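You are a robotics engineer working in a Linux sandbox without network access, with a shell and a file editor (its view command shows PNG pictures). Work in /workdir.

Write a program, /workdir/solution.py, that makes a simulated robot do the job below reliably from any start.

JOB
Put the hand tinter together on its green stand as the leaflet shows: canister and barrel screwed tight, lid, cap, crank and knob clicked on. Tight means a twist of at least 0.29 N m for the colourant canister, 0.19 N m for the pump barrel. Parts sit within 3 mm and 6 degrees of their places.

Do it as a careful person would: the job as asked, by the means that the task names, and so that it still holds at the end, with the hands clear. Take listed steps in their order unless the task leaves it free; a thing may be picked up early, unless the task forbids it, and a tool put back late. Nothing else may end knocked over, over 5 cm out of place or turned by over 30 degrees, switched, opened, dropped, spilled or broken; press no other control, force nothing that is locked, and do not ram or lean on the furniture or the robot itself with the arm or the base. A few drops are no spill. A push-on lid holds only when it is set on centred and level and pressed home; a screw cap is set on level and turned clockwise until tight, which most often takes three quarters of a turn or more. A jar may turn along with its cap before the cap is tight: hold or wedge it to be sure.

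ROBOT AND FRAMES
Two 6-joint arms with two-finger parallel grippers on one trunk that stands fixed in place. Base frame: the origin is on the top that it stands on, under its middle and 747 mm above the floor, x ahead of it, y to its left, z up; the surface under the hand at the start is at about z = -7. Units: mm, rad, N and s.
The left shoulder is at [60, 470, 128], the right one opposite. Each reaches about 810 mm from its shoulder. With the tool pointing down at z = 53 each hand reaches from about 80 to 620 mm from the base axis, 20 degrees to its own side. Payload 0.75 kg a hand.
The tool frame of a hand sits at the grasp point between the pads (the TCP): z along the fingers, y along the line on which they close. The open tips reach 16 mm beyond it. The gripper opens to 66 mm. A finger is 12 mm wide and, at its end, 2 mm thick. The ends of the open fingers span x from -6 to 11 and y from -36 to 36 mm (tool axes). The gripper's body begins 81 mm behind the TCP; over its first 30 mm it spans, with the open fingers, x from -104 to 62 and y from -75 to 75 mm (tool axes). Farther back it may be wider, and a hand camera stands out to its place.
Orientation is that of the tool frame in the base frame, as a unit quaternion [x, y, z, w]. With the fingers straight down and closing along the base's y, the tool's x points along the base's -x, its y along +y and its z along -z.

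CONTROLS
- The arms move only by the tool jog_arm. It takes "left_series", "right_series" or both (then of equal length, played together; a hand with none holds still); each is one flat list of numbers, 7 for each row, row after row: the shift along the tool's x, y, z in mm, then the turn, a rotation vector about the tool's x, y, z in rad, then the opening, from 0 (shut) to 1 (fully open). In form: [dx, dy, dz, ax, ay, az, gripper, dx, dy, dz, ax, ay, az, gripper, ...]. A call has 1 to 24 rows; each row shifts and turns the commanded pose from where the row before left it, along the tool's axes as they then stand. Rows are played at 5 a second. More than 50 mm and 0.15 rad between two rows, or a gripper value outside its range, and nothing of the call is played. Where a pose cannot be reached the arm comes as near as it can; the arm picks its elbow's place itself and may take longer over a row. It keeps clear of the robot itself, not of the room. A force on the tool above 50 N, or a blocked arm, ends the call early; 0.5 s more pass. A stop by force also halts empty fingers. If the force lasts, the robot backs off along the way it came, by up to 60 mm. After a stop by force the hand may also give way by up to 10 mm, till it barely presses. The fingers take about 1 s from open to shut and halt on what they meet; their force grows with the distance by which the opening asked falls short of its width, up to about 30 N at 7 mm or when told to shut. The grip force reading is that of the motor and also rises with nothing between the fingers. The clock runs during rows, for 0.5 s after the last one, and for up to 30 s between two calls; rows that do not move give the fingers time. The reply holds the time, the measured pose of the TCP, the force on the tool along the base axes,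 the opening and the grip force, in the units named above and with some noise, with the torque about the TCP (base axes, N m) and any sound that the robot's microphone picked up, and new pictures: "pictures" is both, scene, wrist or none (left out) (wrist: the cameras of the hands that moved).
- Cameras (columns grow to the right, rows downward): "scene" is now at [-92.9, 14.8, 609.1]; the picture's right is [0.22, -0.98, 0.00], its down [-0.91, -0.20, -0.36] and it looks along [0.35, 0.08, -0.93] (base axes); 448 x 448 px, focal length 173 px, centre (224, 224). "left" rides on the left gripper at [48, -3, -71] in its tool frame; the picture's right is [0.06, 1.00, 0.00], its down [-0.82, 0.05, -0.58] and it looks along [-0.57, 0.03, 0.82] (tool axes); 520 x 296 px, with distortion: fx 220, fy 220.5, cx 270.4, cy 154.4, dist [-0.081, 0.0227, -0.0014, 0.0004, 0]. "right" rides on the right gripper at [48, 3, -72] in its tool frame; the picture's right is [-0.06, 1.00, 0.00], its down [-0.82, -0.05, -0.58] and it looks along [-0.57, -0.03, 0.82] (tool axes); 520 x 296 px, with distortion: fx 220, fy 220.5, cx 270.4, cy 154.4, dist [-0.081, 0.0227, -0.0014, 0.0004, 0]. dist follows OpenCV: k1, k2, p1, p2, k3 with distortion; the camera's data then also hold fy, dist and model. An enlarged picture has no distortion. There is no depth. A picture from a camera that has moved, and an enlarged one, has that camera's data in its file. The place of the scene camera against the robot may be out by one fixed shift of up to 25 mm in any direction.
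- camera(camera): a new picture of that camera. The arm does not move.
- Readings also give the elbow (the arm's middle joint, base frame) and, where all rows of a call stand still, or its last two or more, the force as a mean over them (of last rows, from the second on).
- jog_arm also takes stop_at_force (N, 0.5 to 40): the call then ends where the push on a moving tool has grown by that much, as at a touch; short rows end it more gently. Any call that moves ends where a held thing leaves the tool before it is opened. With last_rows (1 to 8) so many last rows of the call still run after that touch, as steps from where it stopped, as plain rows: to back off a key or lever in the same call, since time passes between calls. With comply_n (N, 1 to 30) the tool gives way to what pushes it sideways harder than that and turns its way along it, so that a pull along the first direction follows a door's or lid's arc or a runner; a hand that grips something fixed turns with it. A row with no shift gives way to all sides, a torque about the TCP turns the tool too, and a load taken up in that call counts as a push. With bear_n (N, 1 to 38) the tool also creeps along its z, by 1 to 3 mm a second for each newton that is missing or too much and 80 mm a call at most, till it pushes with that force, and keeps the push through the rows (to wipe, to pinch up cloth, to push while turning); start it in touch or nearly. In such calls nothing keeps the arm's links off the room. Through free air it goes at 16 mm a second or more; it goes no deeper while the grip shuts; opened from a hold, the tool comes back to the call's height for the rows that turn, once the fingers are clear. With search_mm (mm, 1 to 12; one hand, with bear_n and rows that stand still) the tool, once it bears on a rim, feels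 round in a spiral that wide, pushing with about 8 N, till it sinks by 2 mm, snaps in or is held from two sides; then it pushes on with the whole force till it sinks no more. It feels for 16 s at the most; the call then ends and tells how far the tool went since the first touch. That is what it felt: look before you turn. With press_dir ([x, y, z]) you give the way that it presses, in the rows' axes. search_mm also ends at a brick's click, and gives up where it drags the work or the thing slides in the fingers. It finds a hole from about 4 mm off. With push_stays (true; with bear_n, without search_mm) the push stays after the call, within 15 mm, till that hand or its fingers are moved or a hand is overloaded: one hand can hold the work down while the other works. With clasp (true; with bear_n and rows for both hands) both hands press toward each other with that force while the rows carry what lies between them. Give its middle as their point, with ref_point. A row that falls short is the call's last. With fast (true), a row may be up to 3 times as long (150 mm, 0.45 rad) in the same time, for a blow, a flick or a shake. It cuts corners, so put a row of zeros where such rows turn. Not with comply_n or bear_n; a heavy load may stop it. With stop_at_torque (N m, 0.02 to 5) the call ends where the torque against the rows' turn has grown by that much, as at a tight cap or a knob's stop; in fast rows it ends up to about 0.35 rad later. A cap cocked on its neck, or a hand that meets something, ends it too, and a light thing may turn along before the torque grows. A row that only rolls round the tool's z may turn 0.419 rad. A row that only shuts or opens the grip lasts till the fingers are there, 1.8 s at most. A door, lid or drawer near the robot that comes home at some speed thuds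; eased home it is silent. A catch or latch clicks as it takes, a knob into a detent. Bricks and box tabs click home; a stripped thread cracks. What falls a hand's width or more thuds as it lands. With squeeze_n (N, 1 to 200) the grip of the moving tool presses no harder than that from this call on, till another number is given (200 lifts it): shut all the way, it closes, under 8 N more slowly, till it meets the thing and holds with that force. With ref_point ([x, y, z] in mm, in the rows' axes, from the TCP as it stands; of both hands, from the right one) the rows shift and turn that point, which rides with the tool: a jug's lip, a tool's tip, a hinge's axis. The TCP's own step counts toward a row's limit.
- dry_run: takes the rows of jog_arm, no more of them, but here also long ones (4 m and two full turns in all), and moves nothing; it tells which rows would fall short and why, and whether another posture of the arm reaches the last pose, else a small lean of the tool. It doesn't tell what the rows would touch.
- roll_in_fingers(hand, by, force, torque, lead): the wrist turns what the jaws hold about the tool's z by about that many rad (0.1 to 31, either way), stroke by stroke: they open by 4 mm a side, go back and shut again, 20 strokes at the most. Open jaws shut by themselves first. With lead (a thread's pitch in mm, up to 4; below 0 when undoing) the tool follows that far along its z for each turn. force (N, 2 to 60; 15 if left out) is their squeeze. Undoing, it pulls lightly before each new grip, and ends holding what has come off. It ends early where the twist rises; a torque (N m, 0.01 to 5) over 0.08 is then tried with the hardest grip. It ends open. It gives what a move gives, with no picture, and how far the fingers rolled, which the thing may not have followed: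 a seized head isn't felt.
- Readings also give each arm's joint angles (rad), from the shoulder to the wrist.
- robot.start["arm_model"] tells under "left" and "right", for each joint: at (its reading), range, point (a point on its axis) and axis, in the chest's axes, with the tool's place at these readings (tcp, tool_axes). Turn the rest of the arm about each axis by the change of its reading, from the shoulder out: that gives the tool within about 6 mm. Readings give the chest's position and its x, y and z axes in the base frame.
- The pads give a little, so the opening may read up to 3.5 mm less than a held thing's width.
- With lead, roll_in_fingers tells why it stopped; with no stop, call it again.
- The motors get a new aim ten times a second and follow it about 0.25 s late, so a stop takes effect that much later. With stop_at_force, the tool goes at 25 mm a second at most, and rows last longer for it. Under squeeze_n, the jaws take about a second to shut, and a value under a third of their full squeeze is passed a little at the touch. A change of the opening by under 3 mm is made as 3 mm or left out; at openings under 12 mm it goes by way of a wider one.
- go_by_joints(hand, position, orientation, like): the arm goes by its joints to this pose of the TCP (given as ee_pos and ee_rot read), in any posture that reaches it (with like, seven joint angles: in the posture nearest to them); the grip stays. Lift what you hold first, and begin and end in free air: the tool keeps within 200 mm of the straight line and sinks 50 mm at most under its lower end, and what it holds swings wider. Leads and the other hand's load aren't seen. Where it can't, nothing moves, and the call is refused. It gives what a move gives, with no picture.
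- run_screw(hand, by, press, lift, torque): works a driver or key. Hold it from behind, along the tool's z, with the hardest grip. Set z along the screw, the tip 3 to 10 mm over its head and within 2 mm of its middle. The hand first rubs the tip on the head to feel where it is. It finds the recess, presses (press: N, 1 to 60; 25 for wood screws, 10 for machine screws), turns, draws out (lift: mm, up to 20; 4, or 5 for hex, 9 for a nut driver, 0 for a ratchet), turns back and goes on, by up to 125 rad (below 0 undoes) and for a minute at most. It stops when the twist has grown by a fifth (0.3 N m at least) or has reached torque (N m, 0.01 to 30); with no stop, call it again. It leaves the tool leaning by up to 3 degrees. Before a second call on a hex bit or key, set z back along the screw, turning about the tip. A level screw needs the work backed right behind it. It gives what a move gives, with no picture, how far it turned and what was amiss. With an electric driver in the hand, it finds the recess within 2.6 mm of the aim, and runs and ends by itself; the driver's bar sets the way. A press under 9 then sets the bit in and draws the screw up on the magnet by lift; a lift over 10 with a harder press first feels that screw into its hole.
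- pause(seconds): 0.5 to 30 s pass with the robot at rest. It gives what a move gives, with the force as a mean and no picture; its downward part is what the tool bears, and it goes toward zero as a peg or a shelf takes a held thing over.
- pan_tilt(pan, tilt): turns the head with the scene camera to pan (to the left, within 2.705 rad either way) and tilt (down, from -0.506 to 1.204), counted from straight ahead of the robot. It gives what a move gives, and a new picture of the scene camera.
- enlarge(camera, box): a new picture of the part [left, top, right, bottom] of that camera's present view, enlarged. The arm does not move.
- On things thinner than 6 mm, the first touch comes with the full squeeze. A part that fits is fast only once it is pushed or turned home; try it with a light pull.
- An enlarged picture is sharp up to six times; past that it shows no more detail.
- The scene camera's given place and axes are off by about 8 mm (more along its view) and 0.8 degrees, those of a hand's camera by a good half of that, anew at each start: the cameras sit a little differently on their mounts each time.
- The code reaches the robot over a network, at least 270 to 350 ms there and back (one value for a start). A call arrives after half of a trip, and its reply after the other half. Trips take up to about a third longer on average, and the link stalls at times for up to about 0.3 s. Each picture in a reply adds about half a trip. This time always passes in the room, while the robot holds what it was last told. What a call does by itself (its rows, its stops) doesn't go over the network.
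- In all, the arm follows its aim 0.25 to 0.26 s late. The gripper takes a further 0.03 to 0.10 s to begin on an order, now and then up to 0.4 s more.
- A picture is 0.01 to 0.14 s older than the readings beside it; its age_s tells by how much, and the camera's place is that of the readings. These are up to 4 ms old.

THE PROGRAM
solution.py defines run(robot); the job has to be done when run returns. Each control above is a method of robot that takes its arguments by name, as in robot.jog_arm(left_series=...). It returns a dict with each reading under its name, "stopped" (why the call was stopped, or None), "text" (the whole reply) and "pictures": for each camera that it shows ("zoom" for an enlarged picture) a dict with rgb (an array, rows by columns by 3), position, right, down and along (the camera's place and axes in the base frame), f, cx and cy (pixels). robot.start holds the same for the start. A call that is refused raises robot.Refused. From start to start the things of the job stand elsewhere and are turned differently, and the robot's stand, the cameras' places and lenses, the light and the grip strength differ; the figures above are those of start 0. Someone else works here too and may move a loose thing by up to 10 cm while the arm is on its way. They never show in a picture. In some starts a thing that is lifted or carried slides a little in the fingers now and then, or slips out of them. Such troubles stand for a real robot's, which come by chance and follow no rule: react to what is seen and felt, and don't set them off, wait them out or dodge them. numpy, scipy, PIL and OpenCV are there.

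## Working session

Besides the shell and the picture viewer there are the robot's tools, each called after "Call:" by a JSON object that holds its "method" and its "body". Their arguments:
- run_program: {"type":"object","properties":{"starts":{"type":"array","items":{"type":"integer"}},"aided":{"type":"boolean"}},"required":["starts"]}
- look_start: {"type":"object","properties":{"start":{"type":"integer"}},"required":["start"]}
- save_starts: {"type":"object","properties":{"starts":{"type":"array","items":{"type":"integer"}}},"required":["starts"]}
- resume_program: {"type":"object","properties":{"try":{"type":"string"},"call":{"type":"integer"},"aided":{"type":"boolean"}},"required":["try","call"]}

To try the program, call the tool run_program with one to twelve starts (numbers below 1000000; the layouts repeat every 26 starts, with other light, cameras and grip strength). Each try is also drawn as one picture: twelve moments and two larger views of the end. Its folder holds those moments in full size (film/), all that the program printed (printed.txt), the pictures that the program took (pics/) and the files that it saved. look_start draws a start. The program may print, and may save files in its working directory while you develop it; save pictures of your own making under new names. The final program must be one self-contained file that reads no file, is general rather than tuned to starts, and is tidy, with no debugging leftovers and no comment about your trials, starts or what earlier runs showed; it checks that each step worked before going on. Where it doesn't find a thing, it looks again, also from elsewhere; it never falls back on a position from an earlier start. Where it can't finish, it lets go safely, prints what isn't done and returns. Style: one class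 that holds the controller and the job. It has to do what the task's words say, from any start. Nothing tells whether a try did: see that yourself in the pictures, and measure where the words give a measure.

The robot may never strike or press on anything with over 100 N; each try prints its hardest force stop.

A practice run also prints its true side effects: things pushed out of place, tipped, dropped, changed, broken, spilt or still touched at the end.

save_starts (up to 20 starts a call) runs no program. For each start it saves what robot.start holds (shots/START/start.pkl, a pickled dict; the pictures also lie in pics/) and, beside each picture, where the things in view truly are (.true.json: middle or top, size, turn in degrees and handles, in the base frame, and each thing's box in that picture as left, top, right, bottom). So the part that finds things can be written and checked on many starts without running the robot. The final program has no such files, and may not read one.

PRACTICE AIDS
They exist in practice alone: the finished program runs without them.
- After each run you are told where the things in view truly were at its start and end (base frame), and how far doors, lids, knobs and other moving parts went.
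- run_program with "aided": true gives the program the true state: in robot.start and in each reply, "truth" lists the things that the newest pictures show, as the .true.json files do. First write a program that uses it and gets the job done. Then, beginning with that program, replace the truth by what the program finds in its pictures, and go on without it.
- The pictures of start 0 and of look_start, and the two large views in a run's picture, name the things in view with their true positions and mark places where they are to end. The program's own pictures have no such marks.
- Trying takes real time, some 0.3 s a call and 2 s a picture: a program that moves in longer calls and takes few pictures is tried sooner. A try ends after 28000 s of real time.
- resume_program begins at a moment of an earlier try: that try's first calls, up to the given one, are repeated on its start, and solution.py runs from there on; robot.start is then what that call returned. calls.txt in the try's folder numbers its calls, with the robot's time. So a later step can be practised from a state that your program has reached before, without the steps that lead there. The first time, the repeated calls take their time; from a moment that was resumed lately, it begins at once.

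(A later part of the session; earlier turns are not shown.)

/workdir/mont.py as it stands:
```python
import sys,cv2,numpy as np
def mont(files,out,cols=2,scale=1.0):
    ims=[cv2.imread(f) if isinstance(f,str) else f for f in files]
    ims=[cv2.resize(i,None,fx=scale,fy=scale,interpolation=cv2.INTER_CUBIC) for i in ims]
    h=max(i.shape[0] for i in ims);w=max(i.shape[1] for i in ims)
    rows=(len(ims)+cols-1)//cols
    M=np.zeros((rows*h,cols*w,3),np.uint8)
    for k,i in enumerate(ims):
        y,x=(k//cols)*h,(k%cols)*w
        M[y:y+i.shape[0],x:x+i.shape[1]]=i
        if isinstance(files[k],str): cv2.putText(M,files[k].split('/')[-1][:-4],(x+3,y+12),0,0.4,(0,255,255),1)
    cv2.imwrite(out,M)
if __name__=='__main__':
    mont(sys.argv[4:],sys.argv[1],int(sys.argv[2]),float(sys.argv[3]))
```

View /workdir/runs/051_start81/v0096_survey.jpg

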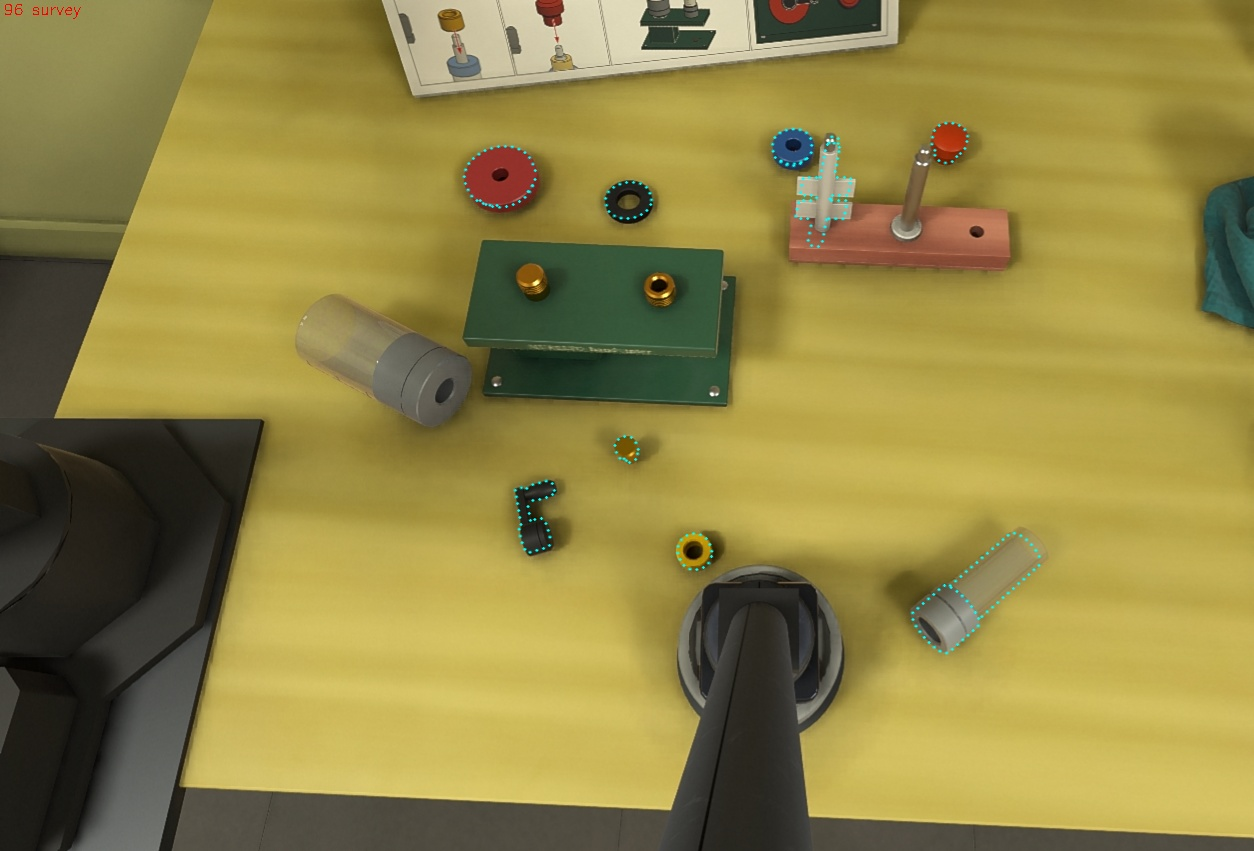

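```bash
cd /workdir && python3 mont.py /tmp/m.jpg 3 1 runs/051_start81/v0101_look.jpg runs/051_start81/v0108_look.jpg runs/051_start81/v0121_look.jpg runs/051_start81/v0121_survey.jpg runs/051_start81/v0204_survey.jpg runs/051_start81/v0209_look.jpg; cat parts/g_seeing.py
```

```text
    # ------------------------------------------------------------ seeing

    def shoot(self, camera, window):
        picture = self.robot.enlarge(camera=camera, box=[int(v) for v in window])['pictures']['zoom']
        return self.shot_of(camera, picture)

    def shot_of(self, camera, picture):
        shot = Record(camera=camera, picture=picture, given=given_pose(picture))
        if camera != 'scene':
            shot.q, shot.tool = joints_in(self.reading, camera), self.read_tool(camera)
            shot.fingers = fingers(self.reading[camera + '_width'])
        return shot

    def view_of(self, shot):
        camera, tool = true_poses(shot, self.errors)
        view = make_view(shot.picture, camera)
        view.shot, view.hidden_by = shot, [] if tool is None else [body(shot.fingers, tool)]
        return view

    def look_at(self, side, points):
        """A hand camera's view, enlarged as far as it still holds some points."""
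        lens = Record(pose=self.tool(side) @ self.mount(side), **vars(HAND_LENS))
        pixels = np.clip(project(lens, points), 0, lens.size)
        half = np.clip((np.ptp(pixels, axis=0) / lens.size).max(), 0.2, 1) * lens.size / 2
        middle = np.clip((pixels.min(0) + pixels.max(0)) / 2, half, lens.size - half)
        return self.view_of(self.shoot(side, np.r_[middle - half, middle + half]))

    def look(self, side, centre, radius):
        across = (self.tool(side) @ self.mount(side))[:3, :2].T
        return self.look_at(side, centre + 1.1 * radius * np.r_[across, -across])

    def shoot_table(self, wide=False):
        """A sharp picture from the head of the middle of the table, or of all of it."""
        lefts, tops = (range(0, 349, 87), (95, 182, 269)) if wide else ((50, 140, 230), (122, 212))
        tiles = [self.shoot('scene', (x, y, x + 100, y + 100)).picture for x in lefts for y in tops]
        return self.shot_of('scene', stitch(tiles))

    def vantages(self, side, target, distances, margin):
        """Free postures from which a hand's camera sees a point beyond the fingertips."""
        radial = np.arctan2(*(target - SHOULDER[side])[1::-1])
        attitudes = [(0, 0), (0, -20), *product(range(-70, 71, 35), (20, 35, 50))]
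        heading, tilt, roll, far = np.array([(*a, r, d) for a in attitudes for r in range(-160, 161, 40)
                                             for d in distances], float).T
        tools = pointing(radial + heading * DEG, tilt * DEG, roll * DEG)
        ahead = self.mount(side)[:3, 3] + far[:, None] * unit(np.array([-0.3, 0, 1]))
        tools[:, :3, 3] = target - np.einsum('nij,nj->ni', tools[:, :3, :3], ahead)
        depth, _ = cast(self.trunk, target, unit((tools @ self.mount(side))[:, :3, 3] - target))
        q = inverse(side, tools[depth > far])
        return q[self.room(side, q) > margin]

    def calibrate(self, side, free, evidence):
        """Measure an arm's errors by looking at the stand from postures that differ widely."""
        self.call_on(side)
        self.grip(side, WIDEST)
        target = apply(stand_pose(self.errors), middle_of(STAND))
        options = self.vantages(side, target, (250, 290) if side == 'left' else (280, 340, 400, 470), 24)
        options = options[(awkwardness(options) < 3) & (forward(side, options)[:, 2, 3] > 175)]
        visited, shots = [], []
        while len(options) and len(shots) < 8 and len(visited) < 14:
            novelty = np.min([norm((options - q) * (3, 3, 3, 1, 2, 1), axis=1) for q in visited] or [0], 0)
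            visited.append(options[np.argmax(novelty - 0.25 * abs(options - self.joints(side)).max(1))])
            try:
                self.travel(side, forward(side, visited[-1]))
            except Mishap:
                continue
            view = self.look(side, target, 110)
            fit = self.stand_in(view)
            if fit.support > 0.55 and fit.shown > 0.4:
                shots.append(view.shot)
                evidence.append((view.shot, STAND, fit.edges))
                self.adjust(free, evidence)
        if len(shots) < 4:
            raise Mishap(f'the {side} hand does not see the stand')
        for shot in shots[::2]:
            view = self.view_of(shot)
            fit = refine(view, view.hidden_by.pop(), [], [3, 3, 3, 0.01, 0.01, 0.01], 3)
            if fit.support > 0.4:
                evidence.append((shot, shot.fingers, fit.edges))
        self.adjust(free, evidence)

    def adjust(self, free, evidence):
        self.errors = adjusted(self.errors, free, evidence)
        self.mounted['stand'] = body(STAND, stand_pose(self.errors))
        self.table.height = stand_pose(self.errors)[2, 3]

    def stand_in(self, view):
        """Fit the stand in a view whose own pose may be some degrees off."""
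        stand = stand_pose(self.errors)
        kind = resting_as(STAND_KIND, frame(stand[:3, :3]) @ turn(Z, np.arange(-8, 9, 4) * DEG))
        pixel = project(view, apply(stand, middle_of(STAND)))
        poses = [stand, *guesses(view, kind, pixel, stand[2, 3], unmasked(view, 'green', [], self.table))]
        return max((refine(view, body(STAND, pose), [], [15, 15, 15, 0.06, 0.06, 0.06], 8) for pose in poses),
                   key=lambda fit: fit.support)

    def get_ready(self):
        """Find the stand and the furniture, calibrate the left arm, and find the parts."""
        for side in SIDES:
            self.glide(side, PARKED[side], 30)
        wide = [self.shot_of('scene', self.robot.pan_tilt(pan=pan, tilt=tilt)['pictures']['scene'])
                for pan, tilt in ((0.6, 0.85), (-0.7, 0.85), (0.0, 0.85), (0.0, 1.2))]
        for whole in (False, True):
            shot = self.shoot_table(whole)
            stand = best_of(sightings(self.view_of(shot), STAND_KIND, self.table, self.trunk, 25, most=3))
            if stand.rating > 0.6:
                break
        else:
            raise Mishap('the stand is not to be seen')
        evidence, free = [(shot, STAND, stand.edges)], np.r_[SLOTS['scene'], SLOTS['stand']]
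        self.adjust(free, evidence)
        for side in SIDES:
            self.map_room(wide)
            free = np.r_[SLOTS[side], free]
            with self.avoiding(body([box('', (-100, 700), (-400, 700), (0, 125))], np.eye(4))):
                self.calibrate(side, free, evidence)
        self.map_room(wide)
        self.survey(self.view_of(shot), self.to_do())

    def map_room(self, shots):
        """Note the leaflets in some wide views, the wall behind them, and the cloth and table in the last view."""
        self.table.rim, self.furniture = None, []
        views = [self.view_of(shot) for shot in shots]
        found = [fit for view in views for fit in leaflets(view, self.table, self.trunk)]
        while found:
            self.furniture.append(best_of(found))
            found = [fit for fit in found if norm(fit.place - self.furniture[-1].place) > 300]
        wall = max([600] + [apply(fit.pose, corners_of(LEAFLET))[:, 0].max() - 20 for fit in self.furniture])
        self.limits = [body(POLE_GUARD, np.eye(4)), body(WALL, shift(min(wall, 680), 0, 0))]
        self.furniture += heaps(views[-1], self.table.height, self.fixed())
        self.furniture += [body(ARM_PLATE, shift(*SHOULDER[side][:2], self.table.height)) for side in SIDES]
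        self.table.rim = table_rim(views[-1], self.table.height, stand_pose(self.errors)[:3, 3])

    def to_do(self):
        return [step.name for step in STEPS if step.name not in self.mounted]

    def racked(self, name):
        level = self.loose[name].level
        return name in RACK_PLACES and level is not None and abs(level - self.table.height - RACK_PLACES[name][2, 3]) < 1

    def note(self, name, fit):
        self.loose[name], self.last_seen[name] = fit, fit.place

    def survey(self, view, names):
        """Search a whole view for some parts. Where two fit the same spot, the better takes it."""
        for name in names:
            self.loose.pop(name, None)
        if set(names) & set(RACK_PLACES):
            self.find_rack(view)
        others = self.obstacles()
        found = [(name, fit) for name in names if name not in self.loose
                 for fit in sightings(view, KINDS[name], self.table, others, 2.5, most=9) if fit.rating > 0.55]
        for name, fit in sorted(found, key=lambda pair: -pair[1].rating):
            taken = (clearance(np.r_[fit.place, 0][None, None], self.obstacles())[0] < 1
                     or clearance(placed(fit.pose[None], skin(fit.solids)), self.fixed())[0] < -8)
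            distrust = sum(amount for other, place, amount in self.false_places
                           if other == name and norm(fit.place - place) < 0.7 * size_of(fit.solids))
            if name not in self.loose and not taken and fit.rating > 0.55 + distrust and inset(self.table, fit.place) > -15:
                self.note(name, fit)

    def find_rack(self, view):
        """Find the rack by what stands in it, and note those parts."""
        rods = [name for name in self.to_do() if name in RACK_PLACES]
        others = [b for b in self.obstacles() if not any(b.solids is s for s in (RACK, *map(SHAPES.get, rods)))]
        for names, kind in RACK_KINDS.items():
            rack = best_of(sightings(view, kind, self.table, others, 1, most=3) if set(names) <= set(rods) else [])
            if rack.rating > 0.65:
                rack.pose[2, 3] = self.table.height
                self.rack = [body(RACK, rack.pose)]
                for name in names:
                    rod = refine(view, body(RACKED[name].solids, rack.pose @ RACK_PLACES[name]), others + self.rack,
                                 [0.7, 0.7, 0.5, 0.005, 0.005, 0.001 if KINDS[name].is_round else 0.05], 2.5)
                    rod.solids, rod.level = SHAPES[name], self.table.height + RACK_PLACES[name][2, 3]
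                    rod.place, rod.rating = apply(rod.pose, middle_of(rod.solids)), rack.rating
                    if rod.support > 0.3:
                        self.note(name, rod)
                return

    def sight_again(self, view, name):
        """The best fit of a part near where it was seen before."""
        old, others = self.loose[name], self.obstacles(name)
        kind, doubt = (RACKED[name], 0.3) if self.racked(name) else (KINDS[name], 1.5)
        pose, lean = old.pose, 0.1
        if old.level is not None:
            pose, lean = shift(0, 0, old.level - self.table.height - self.sunk(name, pose)) @ pose, 0.01
        starts = [shift(*4.5 * way) @ pose for way in (0 * X, X, Y, -X, -Y)]
        if old.level is None and not kind.is_round:
            starts.extend(pose @ turn(Z, np.arange(15, 360, 15) * DEG))
        fits = [refine(view, body(kind.solids, start), others, [4, 4, doubt, lean, lean, 0.1], 4) for start in starts]
        fits = [rated(view, kind, fit, others, old.place) for fit in fits]
        if old.level is not None:
            pixel = project(view, apply(pose, middle_of([s for s in kind.solids if s.colour == kind.colour])))
            free = unmasked(view, kind.colour, self.fixed(), self.table)
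            fits += [sighting(view, k, pixel, old.level, others, free, doubt, old.place)
                     for k in (kind, resting_as(kind, [shift(*-pose[:2, 3], -old.level) @ pose]))]
        fit = best_of(f for f in fits if f.rating and (not self.racked(name) or norm(f.place - old.place) < 15))
        fit.solids, fit.level = SHAPES[name], old.level
        return fit

    def look_over(self, side, name, again):
        """Look at a part from nearby, and bring it and what lies round it up to date."""
        view, missing = self.look(side, self.loose[name].place, 25 + size_of(SHAPES[name]) / 2 if again else 110), {}
        for other, old in list(self.loose.items()):
            if other == name or (norm(old.place - self.last_seen[name]) < 130 and not self.racked(other)
                                 and outline(view, old, self.obstacles(other)).shown > 0.7):
                fit = self.sight_again(view, other)
                if fit.rating > 0.55:
                    self.note(other, fit)
                else:
                    missing[other] = old
        if name in missing and self.racked(name):
            del self.loose[name], missing[name]
        self.survey(view, list(missing))
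        if name in missing and name not in self.loose:
            self.false_places.append((name, missing.pop(name).place, 0.05 if again else 0.2))
        self.loose = {**missing, **self.loose}

    def visible(self, camera, points):
        gaps = points - camera.pose[:3, 3]
        depth, _ = cast(self.fixed() + camera.hidden_by, camera.pose[:3, 3], unit(gaps))
        seen = (depth > norm(gaps, axis=1) - 1) & in_picture(camera, project(camera, points), 25)
        return seen & (cKDTree(points[~seen]).query(points)[0] > 21)

    def peek(self, points, chance):
        """Bring a hand's camera over the likeliest of some points. Returns the hand and which points it sees."""
        near = cKDTree(points).query_ball_point(points, 60)
        best = np.argmax([chance[i].sum() for i in near])
        for side in SIDES:
            options = self.vantages(side, points[best], (220, 300), 24)
            if len(options):
                self.call_on(side)
                self.grip(side, WIDEST)
                tools = forward(side, self.random.permutation(options)[:25])
                cameras = [Record(pose=tool @ self.mount(side), hidden_by=[body(fingers(WIDEST), tool)],
                                  **vars(HAND_LENS)) for tool in tools]
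                seen = [self.visible(c, points) & (norm(points - c.pose[:3, 3], axis=1) < 380) for c in cameras]
                pick = np.argmax([chance[s].sum() for s in seen])
                with suppress(Mishap):
                    self.travel(side, tools[pick])
                    return side, seen[pick]
        return None, np.isin(np.arange(len(points)), near[best])

    def search(self, name):
        """Find a part again: from the head, then with the hands' cameras where the head cannot see."""
        for side in SIDES:
            self.park(side)
        for whole in (False, True):
            known, view = dict(self.loose), self.view_of(self.shoot_table(whole))
            self.survey(view, self.to_do())
            view.maps.clear()
            self.loose = {**self.loose, **known, **{n: fit for n, fit in self.loose.items() if fit.rating > 0.75}}
            if name in self.loose:
                return
        points = np.array([(x, y, self.table.height + 10) for x in range(-150, 650, 20) for y in range(-400, 700, 20)])
        points = points[[inset(self.table, p) > -10 for p in points]]
        points = points[clearance(np.c_[points, np.zeros(len(points))][:, None], self.fixed()) > 5]
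        origin = self.last_seen.get(name, stand_pose(self.errors)[:3, 3])
        chance = np.where(self.visible(view, points), 0.15, 1) * np.exp(-norm((points - origin)[:, :2], axis=1) / 150)
        for _ in range(14):
            side, seen = self.peek(points, chance)
            if side:
                view = self.view_of(self.shoot(side, (0, 0, *HAND_LENS.size)))
                self.survey(view, [n for n in self.to_do() if n not in self.loose])
            chance *= np.where(seen, 0.05, self.random.uniform(0.8, 1, len(points)))
            if name in self.loose:
                return
        self.false_places.clear()
        raise Mishap('it is not to be seen')
```

```bash
cd /workdir && cat parts/d_search.py parts/c_vision.py
```

```text
LOOK_ALIKE = [(('brass', 'yellow'), ('brass', 'yellow', 'wood', 'steel')), (('black',), ('green',)),
              (('grey', 'white'), ('grey', 'white', 'black', 'clear', 'steel')), (('red',), ('wood',))]


def ramp(value, low, high):
    return np.clip((value - low) / (high - low), 0, 1)


def paint(view, bodies, shade):
    """A picture of the bodies, each solid filled with shade(solid), the nearest on top."""
    canvas = np.zeros(view.size[::-1], np.uint8)
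    eye = view.pose[:3, 3]
    order = sorted(((norm(apply(b.pose, s.middle) - eye), i, j) for i, b in enumerate(bodies)
                    for j, s in enumerate(b.solids)), reverse=True)
    for _, i, j in order:
        s = bodies[i].solids[j]
        world = apply(bodies[i].pose, s.corners)
        if ((world - eye) @ view.pose[:3, 2]).max() > 1:
            flat = np.clip(project(view, world), -1e5, 1e5)
            cv2.fillConvexPoly(canvas, cv2.convexHull(np.int32(flat * 16)), shade(s), shift=4)
    return canvas


def colour_features(view):
    rgb = cv2.GaussianBlur(np.add(view.rgb, 4, dtype=np.float32), (0, 0), 0.8)
    warmth = np.float16(np.log((rgb[..., 0] + rgb[..., 1]) / 2 / rgb[..., 2]))
    tint = np.float16(np.log(rgb[..., 0] / rgb[..., 1]))
    hue, saturation, value = map(np.float16, np.moveaxis(cv2.cvtColor(rgb, cv2.COLOR_RGB2HSV, dst=rgb), 2, 0))
    wood = (saturation > 0.15) & (value > 50) & (abs(hue - 35) < 35)
    if wood.mean() < 0.05:
        wood = value > 0
    table = Record(**{k: float(np.median(a[wood])) for k, a in (('warmth', warmth), ('tint', tint), ('value', value))})
    return Record(hue=hue, saturation=saturation, bright=value / table.value, warmth=warmth, tint=tint, table=table)


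def likeness(view, colour):
    """For each pixel, from 0 to 1: how much it looks like a colour rather than the table."""
    if 'features' not in view.maps:
        view.maps['features'] = colour_features(view)
    if colour not in view.maps:
        c = view.maps['features']

        def hue(middle, half):
            return ramp(abs((c.hue - middle + 180) % 360 - 180), half + 12, half)
        warm = c.warmth / max(c.table.warmth, 0.2)
        view.maps[colour] = {
            'green': lambda: hue(145, 42) * ramp(c.saturation, 0.08, 0.2),
            'teal': lambda: hue(188, 23) * ramp(c.saturation, 0.25, 0.4),
            'blue': lambda: hue(220, 22) * ramp(c.saturation, 0.25, 0.45),
            'red': lambda: hue(4, 23) * ramp(c.tint - c.table.tint, 0.25, 0.5),
            'yellow': lambda: hue(45, 18) * ramp(c.warmth - c.table.warmth, 0.2, 0.5),
            'brass': lambda: hue(41, 18) * ramp(c.warmth - c.table.warmth, 0.2, 0.5),
            'black': lambda: ramp(c.bright, 0.55, 0.35) * ramp(c.saturation, 0.55, 0.35),
            'grey': lambda: ramp(warm, 0.5, 0.25) * ramp(c.saturation, 0.35, 0.25) * ramp(c.bright, 0.35, 0.5),
            'white': lambda: ramp(warm, 0.7, 0.4) * ramp(c.saturation, 0.35, 0.25) * ramp(c.bright, 0.6, 0.85),
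        }[colour]()
    return view.maps[colour]


def part_of(view, low, high, scale):
    """The view of a rectangle of a picture, scaled. Its cut takes what an image has within its window."""
    size = np.maximum(np.int32((high - low) * scale), 2)
    first = np.int32(np.clip(low - 3 / scale, 0, view.size - 1))
    last = np.int32(np.clip(high + 3 / scale, first + 1, view.size))
    warp = np.c_[np.eye(2) * scale, (first - low) * scale]

    def cut(image):
        image = cv2.GaussianBlur(image, (0, 0), 0.4 / scale) if scale < 0.8 else image
        return cv2.warpAffine(image, warp, tuple(size.tolist()), borderMode=cv2.BORDER_CONSTANT)
    return Record(pose=view.pose, f=view.f * scale, centre=(view.centre - low) * scale, size=size, cut=cut,
                  window=np.s_[first[1]:last[1], first[0]:last[0]])


def edge_field(image, floor):
    """Edges as two channels that agree where edges run the same way."""
    image = cv2.GaussianBlur(np.float32(image), (0, 0), 1.0)
    gx, gy = (np.atleast_3d(cv2.Sobel(image, cv2.CV_32F, *k)) / 8 for k in ((1, 0), (0, 1)))
    power = (gx * gx + gy * gy).sum(2)
    return np.dstack([(gx * gx - gy * gy).sum(2), 2 * (gx * gy).sum(2)]) / (power + floor ** 2)[..., None]


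def on_level(view, pixels, height):
    """Where the rays through some pixels meet a level plane."""
    eye, rays = view.pose[:3, 3], rays_of(view, np.atleast_2d(pixels))
    return eye + rays * ((height - eye[2]) / np.minimum(rays[:, 2], -1e-3))[:, None]


def spots(view, colour, size, level, free):
    """The pixels at the middle of patches of a colour, about size mm across, clearest first."""
    scale = pixels_per_mm(view, on_level(view, view.size / 2, level)[0])
    small = part_of(view, np.zeros(2), view.size, min(1.0, 8 / (size * scale)))
    width = size * scale * small.f / view.f
    patch = small.cut(likeness(view, colour) * free)
    merit = cv2.GaussianBlur(patch, (0, 0), 0.35 * width, borderType=cv2.BORDER_CONSTANT)
    merit -= 0.7 * cv2.GaussianBlur(patch, (0, 0), 1.2 * width, borderType=cv2.BORDER_CONSTANT)
    peaks = (merit == cv2.dilate(merit, np.ones((int(width) | 1,) * 2))) & (merit > 0.1)
    return np.argwhere(peaks)[np.argsort(-merit[peaks]), ::-1] * view.f / small.f


def guesses(view, kind, pixel, level, free, rounds=3):
    """The likeliest distinct poses of a thing that rests near a pixel."""
    span = 2 * norm(corners_of(kind.solids) - middle_of(kind.solids), axis=1).max()
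    scale = pixels_per_mm(view, on_level(view, pixel, level + kind.patch / 2)[0])
    small = part_of(view, pixel - 1.25 * span * scale, pixel + 1.25 * span * scale,
                    min(1.5, max(50 / span, 14 / kind.patch) / scale))
    unhidden, like, tone = (image[small.window] for image in (free, likeness(view, kind.colour), view.tone))
    field = np.dstack([small.cut((2 * like - 1) * unhidden),
                       edge_field(small.cut(tone), 2.0) * cv2.erode(small.cut(unhidden), np.ones((5, 5)))[..., None]])
    key = middle_of([s for s in kind.solids if s.colour == kind.colour])
    found = []
    for rest in kind.rests:
        pose = shift(0, 0, level) @ rest
        height = apply(pose, key)[2]
        pose = shift(*on_level(view, pixel, height)[0] - apply(pose, key)) @ pose
        labels = paint(small, [body(kind.solids, pose)], lambda s: 200 if s.colour == kind.colour else 100)
        x, y, w, h = cv2.boundingRect(cv2.dilate(labels, np.ones((7, 7))))
        labels = labels[y:y + h, x:x + w]
        if labels.max(initial=0) < 200 or labels.min() == 200:
            continue
        edges = edge_field(labels, 15.0)
        template = np.dstack([(labels == 200) / (labels == 200).sum(), 1.5 * edges / (norm(edges, axis=2).sum() + 1e-6)])
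        _, merit, _, corner = cv2.minMaxLoc(cv2.matchTemplate(field, np.float32(template), cv2.TM_CCORR))
        place = on_level(view, pixel + (np.array(corner) - (x, y)) * view.f / small.f, height)[0]
        found.append((merit, shift(*place - apply(pose, key)) @ pose))
    distinct = []
    for _, pose in sorted(found, key=lambda g: -g[0]):
        if len(distinct) < 3 and all(angle_between(pose, other) > 25 * DEG for other in distinct):
            distinct.append(pose)
    better = project(view, apply(distinct[0], key)) if distinct else pixel
    if rounds > 1 and norm(better - pixel) > 0.025 * view.f and in_picture(view, better):
        return guesses(view, kind, better, level, free, rounds - 1)
    return distinct


def unmasked(view, colour, others, table):
    """For each pixel: 0 beyond the table and where a known thing might be mistaken for the colour, else 1."""
    alike = next((group for group in LOOK_ALIKE if colour in group[0]), ((), ()))[1]
    masks = [body([s for s in b.solids if s.colour in (colour, *alike, 'teal') or b.solids is LEAFLET], b.pose)
             for b in others]
    mask = paint(view, masks + view.hidden_by, lambda s: 1)
    if table.rim is not None:
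        grid = np.stack(np.meshgrid(*np.linspace(0, view.size, 60).T), -1).reshape(-1, 2)
        beyond = [inset(table, point) < -30 for point in on_level(view, grid, min(table.height + 20, view.pose[2, 3] - 5))]
        mask |= cv2.resize(np.uint8(beyond).reshape(60, 60), view.size.tolist())
    return np.float32(cv2.dilate(mask, np.ones((5, 5))) == 0) * (view.rgb.max(2) > 0)


def contrast(view, thing, colour, others):
    """How much more the thing has its colour than what lies round it."""
    flat = project(view, apply(thing.pose, corners_of([s for s in thing.solids if s.colour == colour])))
    margin = 0.2 * np.ptp(flat, axis=0).mean()
    grid = np.meshgrid(*np.linspace(flat.min(0) - margin, flat.max(0) + margin, 28).T)
    pixels = np.stack(grid, -1).reshape(-1, 2)
    pixels = pixels[in_picture(view, pixels)]
    eye, rays = view.pose[:3, 3], rays_of(view, pixels)
    depth, own = cast([opaque(thing)], eye, rays)
    other, _ = cast([*map(opaque, others), *view.hidden_by], eye, rays)
    like = np.float32(likeness(view, colour)[tuple(np.int32(pixels + 0.5).T[::-1])])
    first = cast([thing], eye, rays)[1]
    through, direct, outside = (like[where].sum() / (where.sum() + 5) for where in (
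        (own == colour) & (depth < other + 3), (first == colour) & (depth < other + 3), (first == '') & np.isinf(other)))
    return max(through, direct) - outside


def rated(view, kind, fit, others, expected=np.inf):
    """The fit, with its middle and a rating that is near 1 where the thing truly is.

    The nearer it is to where it is expected, the less its colour counts. Upside down is less likely.
    """
    fit.place = apply(fit.pose, middle_of(fit.solids))
    gap = norm(fit.place - expected)
    coloured = ramp(contrast(view, fit, kind.colour, others), *((-0.3, 0.4) if gap < 25 else (0, 0.65)))
    fit.rating = ((fit.support + fit.all_round) / 2 / kind.usual * max(coloured, 0.72 * (gap < 6))
                  * ramp(fit.shown, 0.1, 0.5) * (0.88 if fit.pose[2, 2] < -0.9 else 1))
    return fit


def best_of(fits):
    return max(fits, key=lambda fit: fit.rating * (1 + fit.shown), default=Record(rating=0.0, shown=0.0))


def sighting(view, kind, pixel, level, others, free, doubt, expected=np.inf):
    """The best fit of a thing that rests near a pixel, on a level known within doubt."""
    fits = []
    for pose in guesses(view, kind, pixel, level, free):
        reach = max(3.5, 0.1 * kind.patch, 3 / pixels_per_mm(view, pose[:3, 3]))
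        spin = 0.001 if kind.is_round and abs(pose[2, 2]) > 0.99 else 0.15
        fit = refine(view, body(kind.solids, pose), others, [8 + doubt, 8 + doubt, doubt, 0.01, 0.01, spin], reach)
        fit.level = level
        fits.append(rated(view, kind, fit, others, expected))
    return best_of(fits)


def levels_at(view, pixel, table, others):
    """The heights on which a thing at a pixel may rest: the table, or a flat top that is seen there."""
    eye, ray = view.pose[:3, 3], rays_of(view, pixel[None])
    depth, _ = cast([b for b in others if b.solids is STAND or b.solids is RACK], eye, ray)
    height = eye[2] + ray[0, 2] * depth[0] - table
    return [table] + [table + top for top in (6, 20, DECK) if abs(height - top) < 6]


def sightings(view, kind, table, others, doubt, most):
    """The fits of a thing at the clearest patches of its colour on the table."""
    free = unmasked(view, kind.colour, others, table)
    pixels = [pixel for pixel in spots(view, kind.colour, kind.patch, table.height, free)
              if table.rim is None or inset(table, on_level(view, pixel, table.height + 20)[0]) > -25]
    return [sighting(view, kind, pixel, level, others, free, doubt)
            for pixel in pixels[:most] for level in levels_at(view, pixel, table.height, others)]


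def inset(table, point):
    """How far a point lies inside the table's rim."""
    return cv2.pointPolygonTest(table.rim, (float(point[0]), float(point[1])), True)


def table_rim(view, height, near):
    """The outline of the table: the patch that has the colour of the ground round a point."""
    c = colour_features(view)
    ring = near * (1, 1, 0) + turned('', (150, height), (200, height + 1)).corners
    at = tuple(np.int32(np.clip(project(view, ring), 0, view.size - 1)).T[::-1])
    warmth, tint, bright = (np.median(a[at]) for a in (c.warmth, c.tint, c.bright))
    mask = (abs(c.warmth - warmth) < 0.06 + 0.2 * warmth) & (abs(c.tint - tint) < 0.1) & (c.bright > 0.5 * bright)
    _, labels = cv2.connectedComponents(cv2.morphologyEx(np.uint8(mask), cv2.MORPH_OPEN, np.ones((5, 5))))
    pixels = np.argwhere(labels == np.bincount(labels[at], labels[at] > 0).argmax())[:, ::-1]
    return cv2.convexHull(np.float32(np.clip(on_level(view, pixels, height)[:, :2], -900, 900)))


def patches(view, colour, least, known=()):
    """The outlines of the patches of a colour that cover at least so many pixels, known things left out."""
    free = cv2.dilate(paint(view, known, lambda s: 1), np.ones((9, 9))) == 0
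    mask = cv2.morphologyEx(np.uint8(likeness(view, colour) * free > 0.5), cv2.MORPH_CLOSE, np.ones((5, 5)))
    rings = cv2.findContours(mask, cv2.RETR_EXTERNAL, cv2.CHAIN_APPROX_SIMPLE)[0]
    return [ring for ring in rings if cv2.contourArea(ring) > least]


def leaflets(view, table, others):
    """The leaflets in a wide view. Their print is painted over, so that only their rims count."""
    rgb = cv2.fillPoly(view.rgb.copy(), patches(view, 'white', 400), (255, 255, 255))
    blank = make_view(dict(rgb=rgb, f=view.f, cx=view.centre[0] + 0.5, cy=view.centre[1] + 0.5), view.pose)
    return [fit for fit in sightings(blank, LEAFLET_KIND, table, others, 8, most=6)
            if fit.rating > 0.4 and abs(fit.place[:2]).max() < 850]


def heaps(view, table, known):
    """Bodies that enclose the heaps of cloth in a wide view."""
    rims = [on_level(view, cv2.convexHull(ring)[:, 0], table) for ring in patches(view, 'teal', 300, known)]
    rims = [rim for rim in rims if np.ptp(rim, axis=0).max() < 600]
    nearer = [rim + (view.pose[:3, 3] - rim) * 40 / (view.pose[2, 3] - table) for rim in rims]
    return [body([solid('teal', np.vstack([rim, top, (top + top.mean(0)) / 2 + 75 * Z]))], np.eye(4))
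            for rim, top in zip(rims, nearer)]


# ---------------------------------------------------------------- pictures

def given_pose(picture):
    """The camera's pose as the robot states it."""
    u, _, v = np.linalg.svd(np.array([picture[k] for k in ('right', 'down', 'along')]).T)
    return frame(u @ v, picture['position'])


def make_view(picture, pose):
    rgb, tones = picture['rgb'], 16 * np.sqrt(np.arange(256, dtype=np.float32) + 4)
    return Record(rgb=rgb, tone=cv2.LUT(np.uint8(rgb), tones), pose=pose, maps={},
                  f=picture['f'], centre=np.array([picture['cx'], picture['cy']]) - 0.5,
                  size=np.array(rgb.shape[1::-1]), hidden_by=[])


def stitch(pictures):
    """One picture from overlapping enlargements of the same view."""
    f = max(p['f'] for p in pictures)
    corners = np.array([(np.array([(0, 0), p['rgb'].shape[1::-1]]) - (p['cx'], p['cy'])) * f / p['f'] for p in pictures])
    low = corners[:, 0].min(0)
    size = np.int32(corners[:, 1].max(0) - low).tolist()
    fade = np.outer(*(np.hanning(n) + 1e-3 for n in pictures[0]['rgb'].shape[:2]))
    warps = [np.c_[np.eye(2) * f / p['f'], corner - low + (f / p['f'] - 1) / 2] for p, corner in zip(pictures, corners[:, 0])]

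    def blend(layers):
        return sum(cv2.warpAffine(np.float32(layer * fade), warp, size) for layer, warp in zip(layers, warps))
    total = blend(np.ones(len(warps))) + 1e-12
    rgb = np.dstack([np.uint8(blend(p['rgb'][..., channel] for p in pictures) / total) for channel in range(3)])
    return {**pictures[0], 'rgb': rgb, 'f': f, 'cx': -low[0], 'cy': -low[1]}


def project(view, points):
    p = apply(inv(view.pose), points)
    return p[..., :2] / np.maximum(p[..., 2:], 1.0) * view.f + view.centre


def rays_of(view, pixels):
    return unit(np.c_[(pixels - view.centre) / view.f, np.ones(len(pixels))] @ view.pose[:3, :3].T)


def pixels_per_mm(view, point):
    return view.f / max(apply(inv(view.pose), point)[2], 20.0)


def in_picture(view, pixels, margin=3):
    return np.all((pixels > margin) & (pixels < view.size - 1 - margin), axis=-1)


def outline(view, thing, others, step=4.0):
    """Points of a body's outline that show in a view, with outward normals."""
    eye, bodies = view.pose[:3, 3], [*map(opaque, (thing, *others)), *view.hidden_by]
    points, normals, total = [np.zeros((0, 3))], [np.zeros((0, 2))], 0
    for s in thing.solids:
        flat = project(view, apply(thing.pose, s.corners))
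        ring = cv2.convexHull(flat.astype(np.float32), returnPoints=False)[:, 0]
        side = flat[np.roll(ring, -1)] - flat[ring]
        ends = np.r_[0, np.cumsum(norm(side, axis=1))]
        at = np.arange(step / 2, ends[-1], max(step, ends[-1] / 400))
        i = np.searchsorted(ends, at) - 1
        share = ((at - ends[i]) / (ends[i + 1] - ends[i]))[:, None]
        p = s.corners[ring[i]] * (1 - share) + s.corners[np.roll(ring, -1)[i]] * share
        n = unit(side[i, ::-1] * [1, -1])
        world = apply(thing.pose, p)
        pixels, far = project(view, world), norm(world - eye, axis=1)
        beyond = rays_of(view, pixels + 2 * n)
        depth, colour = cast(bodies[:1], eye, beyond, skip=s)
        own = (colour != s.colour) & (depth > far - 1.5)
        total += own.sum()
        own &= in_picture(view, pixels)
        for way in (beyond, rays_of(view, pixels - 2 * n)):
            depth, colour = cast(bodies[1:], eye, way[own])
            own[own] = (colour != s.colour) & (depth > far[own] - 1.5)
        points.append(p[own])
        normals.append(n[own])
    points = np.vstack(points)
    return Record(points=points, normals=np.vstack(normals), shown=len(points) / max(total, 1))


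def find_edges(view, pixels, normals, reach):
    """Along each normal: the offset to the likeliest edge, and its strength."""
    step = 0.5 if reach < 8 else 1.0
    offsets = np.arange(-reach - 3, reach + 3.01, step)
    profile = 0
    for aside in (-1.5, 0, 1.5):
        p = (pixels + aside * normals[:, ::-1] * [1, -1])[:, None] + normals[:, None] * offsets[:, None]
        profile = profile + cv2.remap(view.tone, p.astype(np.float32), None, cv2.INTER_LINEAR,
                                      borderMode=cv2.BORDER_REPLICATE) / 3
    slope = norm(gaussian_filter1d(profile, 1 / step, axis=1, order=1), axis=2) / step
    inner, at = slope[:, 1:-1], offsets[1:-1]
    peaks = (inner > slope[:, :-2]) & (inner >= slope[:, 2:]) & (abs(at) <= reach)
    merit = peaks * np.sqrt(inner) * np.exp(-0.5 * (at / reach) ** 2)
    best = merit.argmax(1)
    a, b, c = (slope[np.arange(len(best)), best + k] for k in range(3))
    return at[best] + step * (a - c) / (2 * np.minimum(a - 2 * b + c, -1e-6)), b * peaks.any(1)


def nudged(pose, pivot, change):
    """A pose, shifted and turned about a point by six numbers in world axes."""
    return shift(*pivot) @ twist(change) @ shift(*-pivot) @ pose


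def refine(view, thing, others, spread, reach):
    """Fit a body's outline to the edges in a view.

    spread is how far each of the six freedoms may be off, reach how far (mm) the edges may be
    from where the present pose puts them. A seventh freedom takes up how blur swells an outline.
    The fit's support is the share of its outline that lies on edges; in all_round, every direction
    of the outline counts alike, so that the ends of a long thing weigh as much as its sides.
    """
    pivot, change, pose = apply(thing.pose, middle_of(thing.solids)), np.zeros(7), thing.pose
    scale = pixels_per_mm(view, pivot)
    prior = np.diag(1 / np.square([*spread, max(0.12, 0.3 / scale)]))
    for share in (1, 0.7, 0.45, 0.25, 0.12, 0):
        seen = outline(view, body(thing.solids, pose), others)
        if len(seen.points) < 8:
            return Record(solids=thing.solids, pose=thing.pose, support=0.0, all_round=0.0, shown=0.0)
        normals, width = seen.normals, max(2.5, 0.5 * scale, share * reach * scale)
        pixels = project(view, apply(pose, seen.points))
        offset, strength = find_edges(view, pixels, normals, width)
        seen.targets = pixels + offset[:, None] * normals
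        for _ in range(3):
            world = apply(pose, seen.points)
            pixels = project(view, world)
            error = ((seen.targets - pixels) * normals).sum(1) - change[6] * scale
            by_shift = np.stack([((project(view, world + 0.01 * a) - pixels) * normals).sum(1) for a in (X, Y, Z)], 1) / 0.01
            rate = np.c_[by_shift, np.cross(world - pivot - change[:3], by_shift), np.full(len(world), scale)]
            seen.weight = np.minimum(strength / 6, 1) / (1 + (error / (0.3 * width)) ** 2) ** 2
            weight = seen.weight * min(1, (10 + 30 * share) / len(world)) / (0.25 * width) ** 2
            change = change + np.linalg.solve(prior + rate.T @ (rate * weight[:, None]),
                                              rate.T @ (error * weight) - prior @ change)
            pose = nudged(thing.pose, pivot, change[:6])
    agree = np.clip(strength / 3 - 0.4, 0, 1) * np.exp(-(error / (0.45 * width)) ** 2)
    crowd = 2 + np.exp(12 * (normals @ normals.T - 1)).sum(1)
    return Record(solids=thing.solids, pose=pose, support=agree.mean(), all_round=np.average(agree, weights=1 / crowd),
                  shown=seen.shown, edges=Record(f=view.f, centre=view.centre, **vars(seen)))
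```

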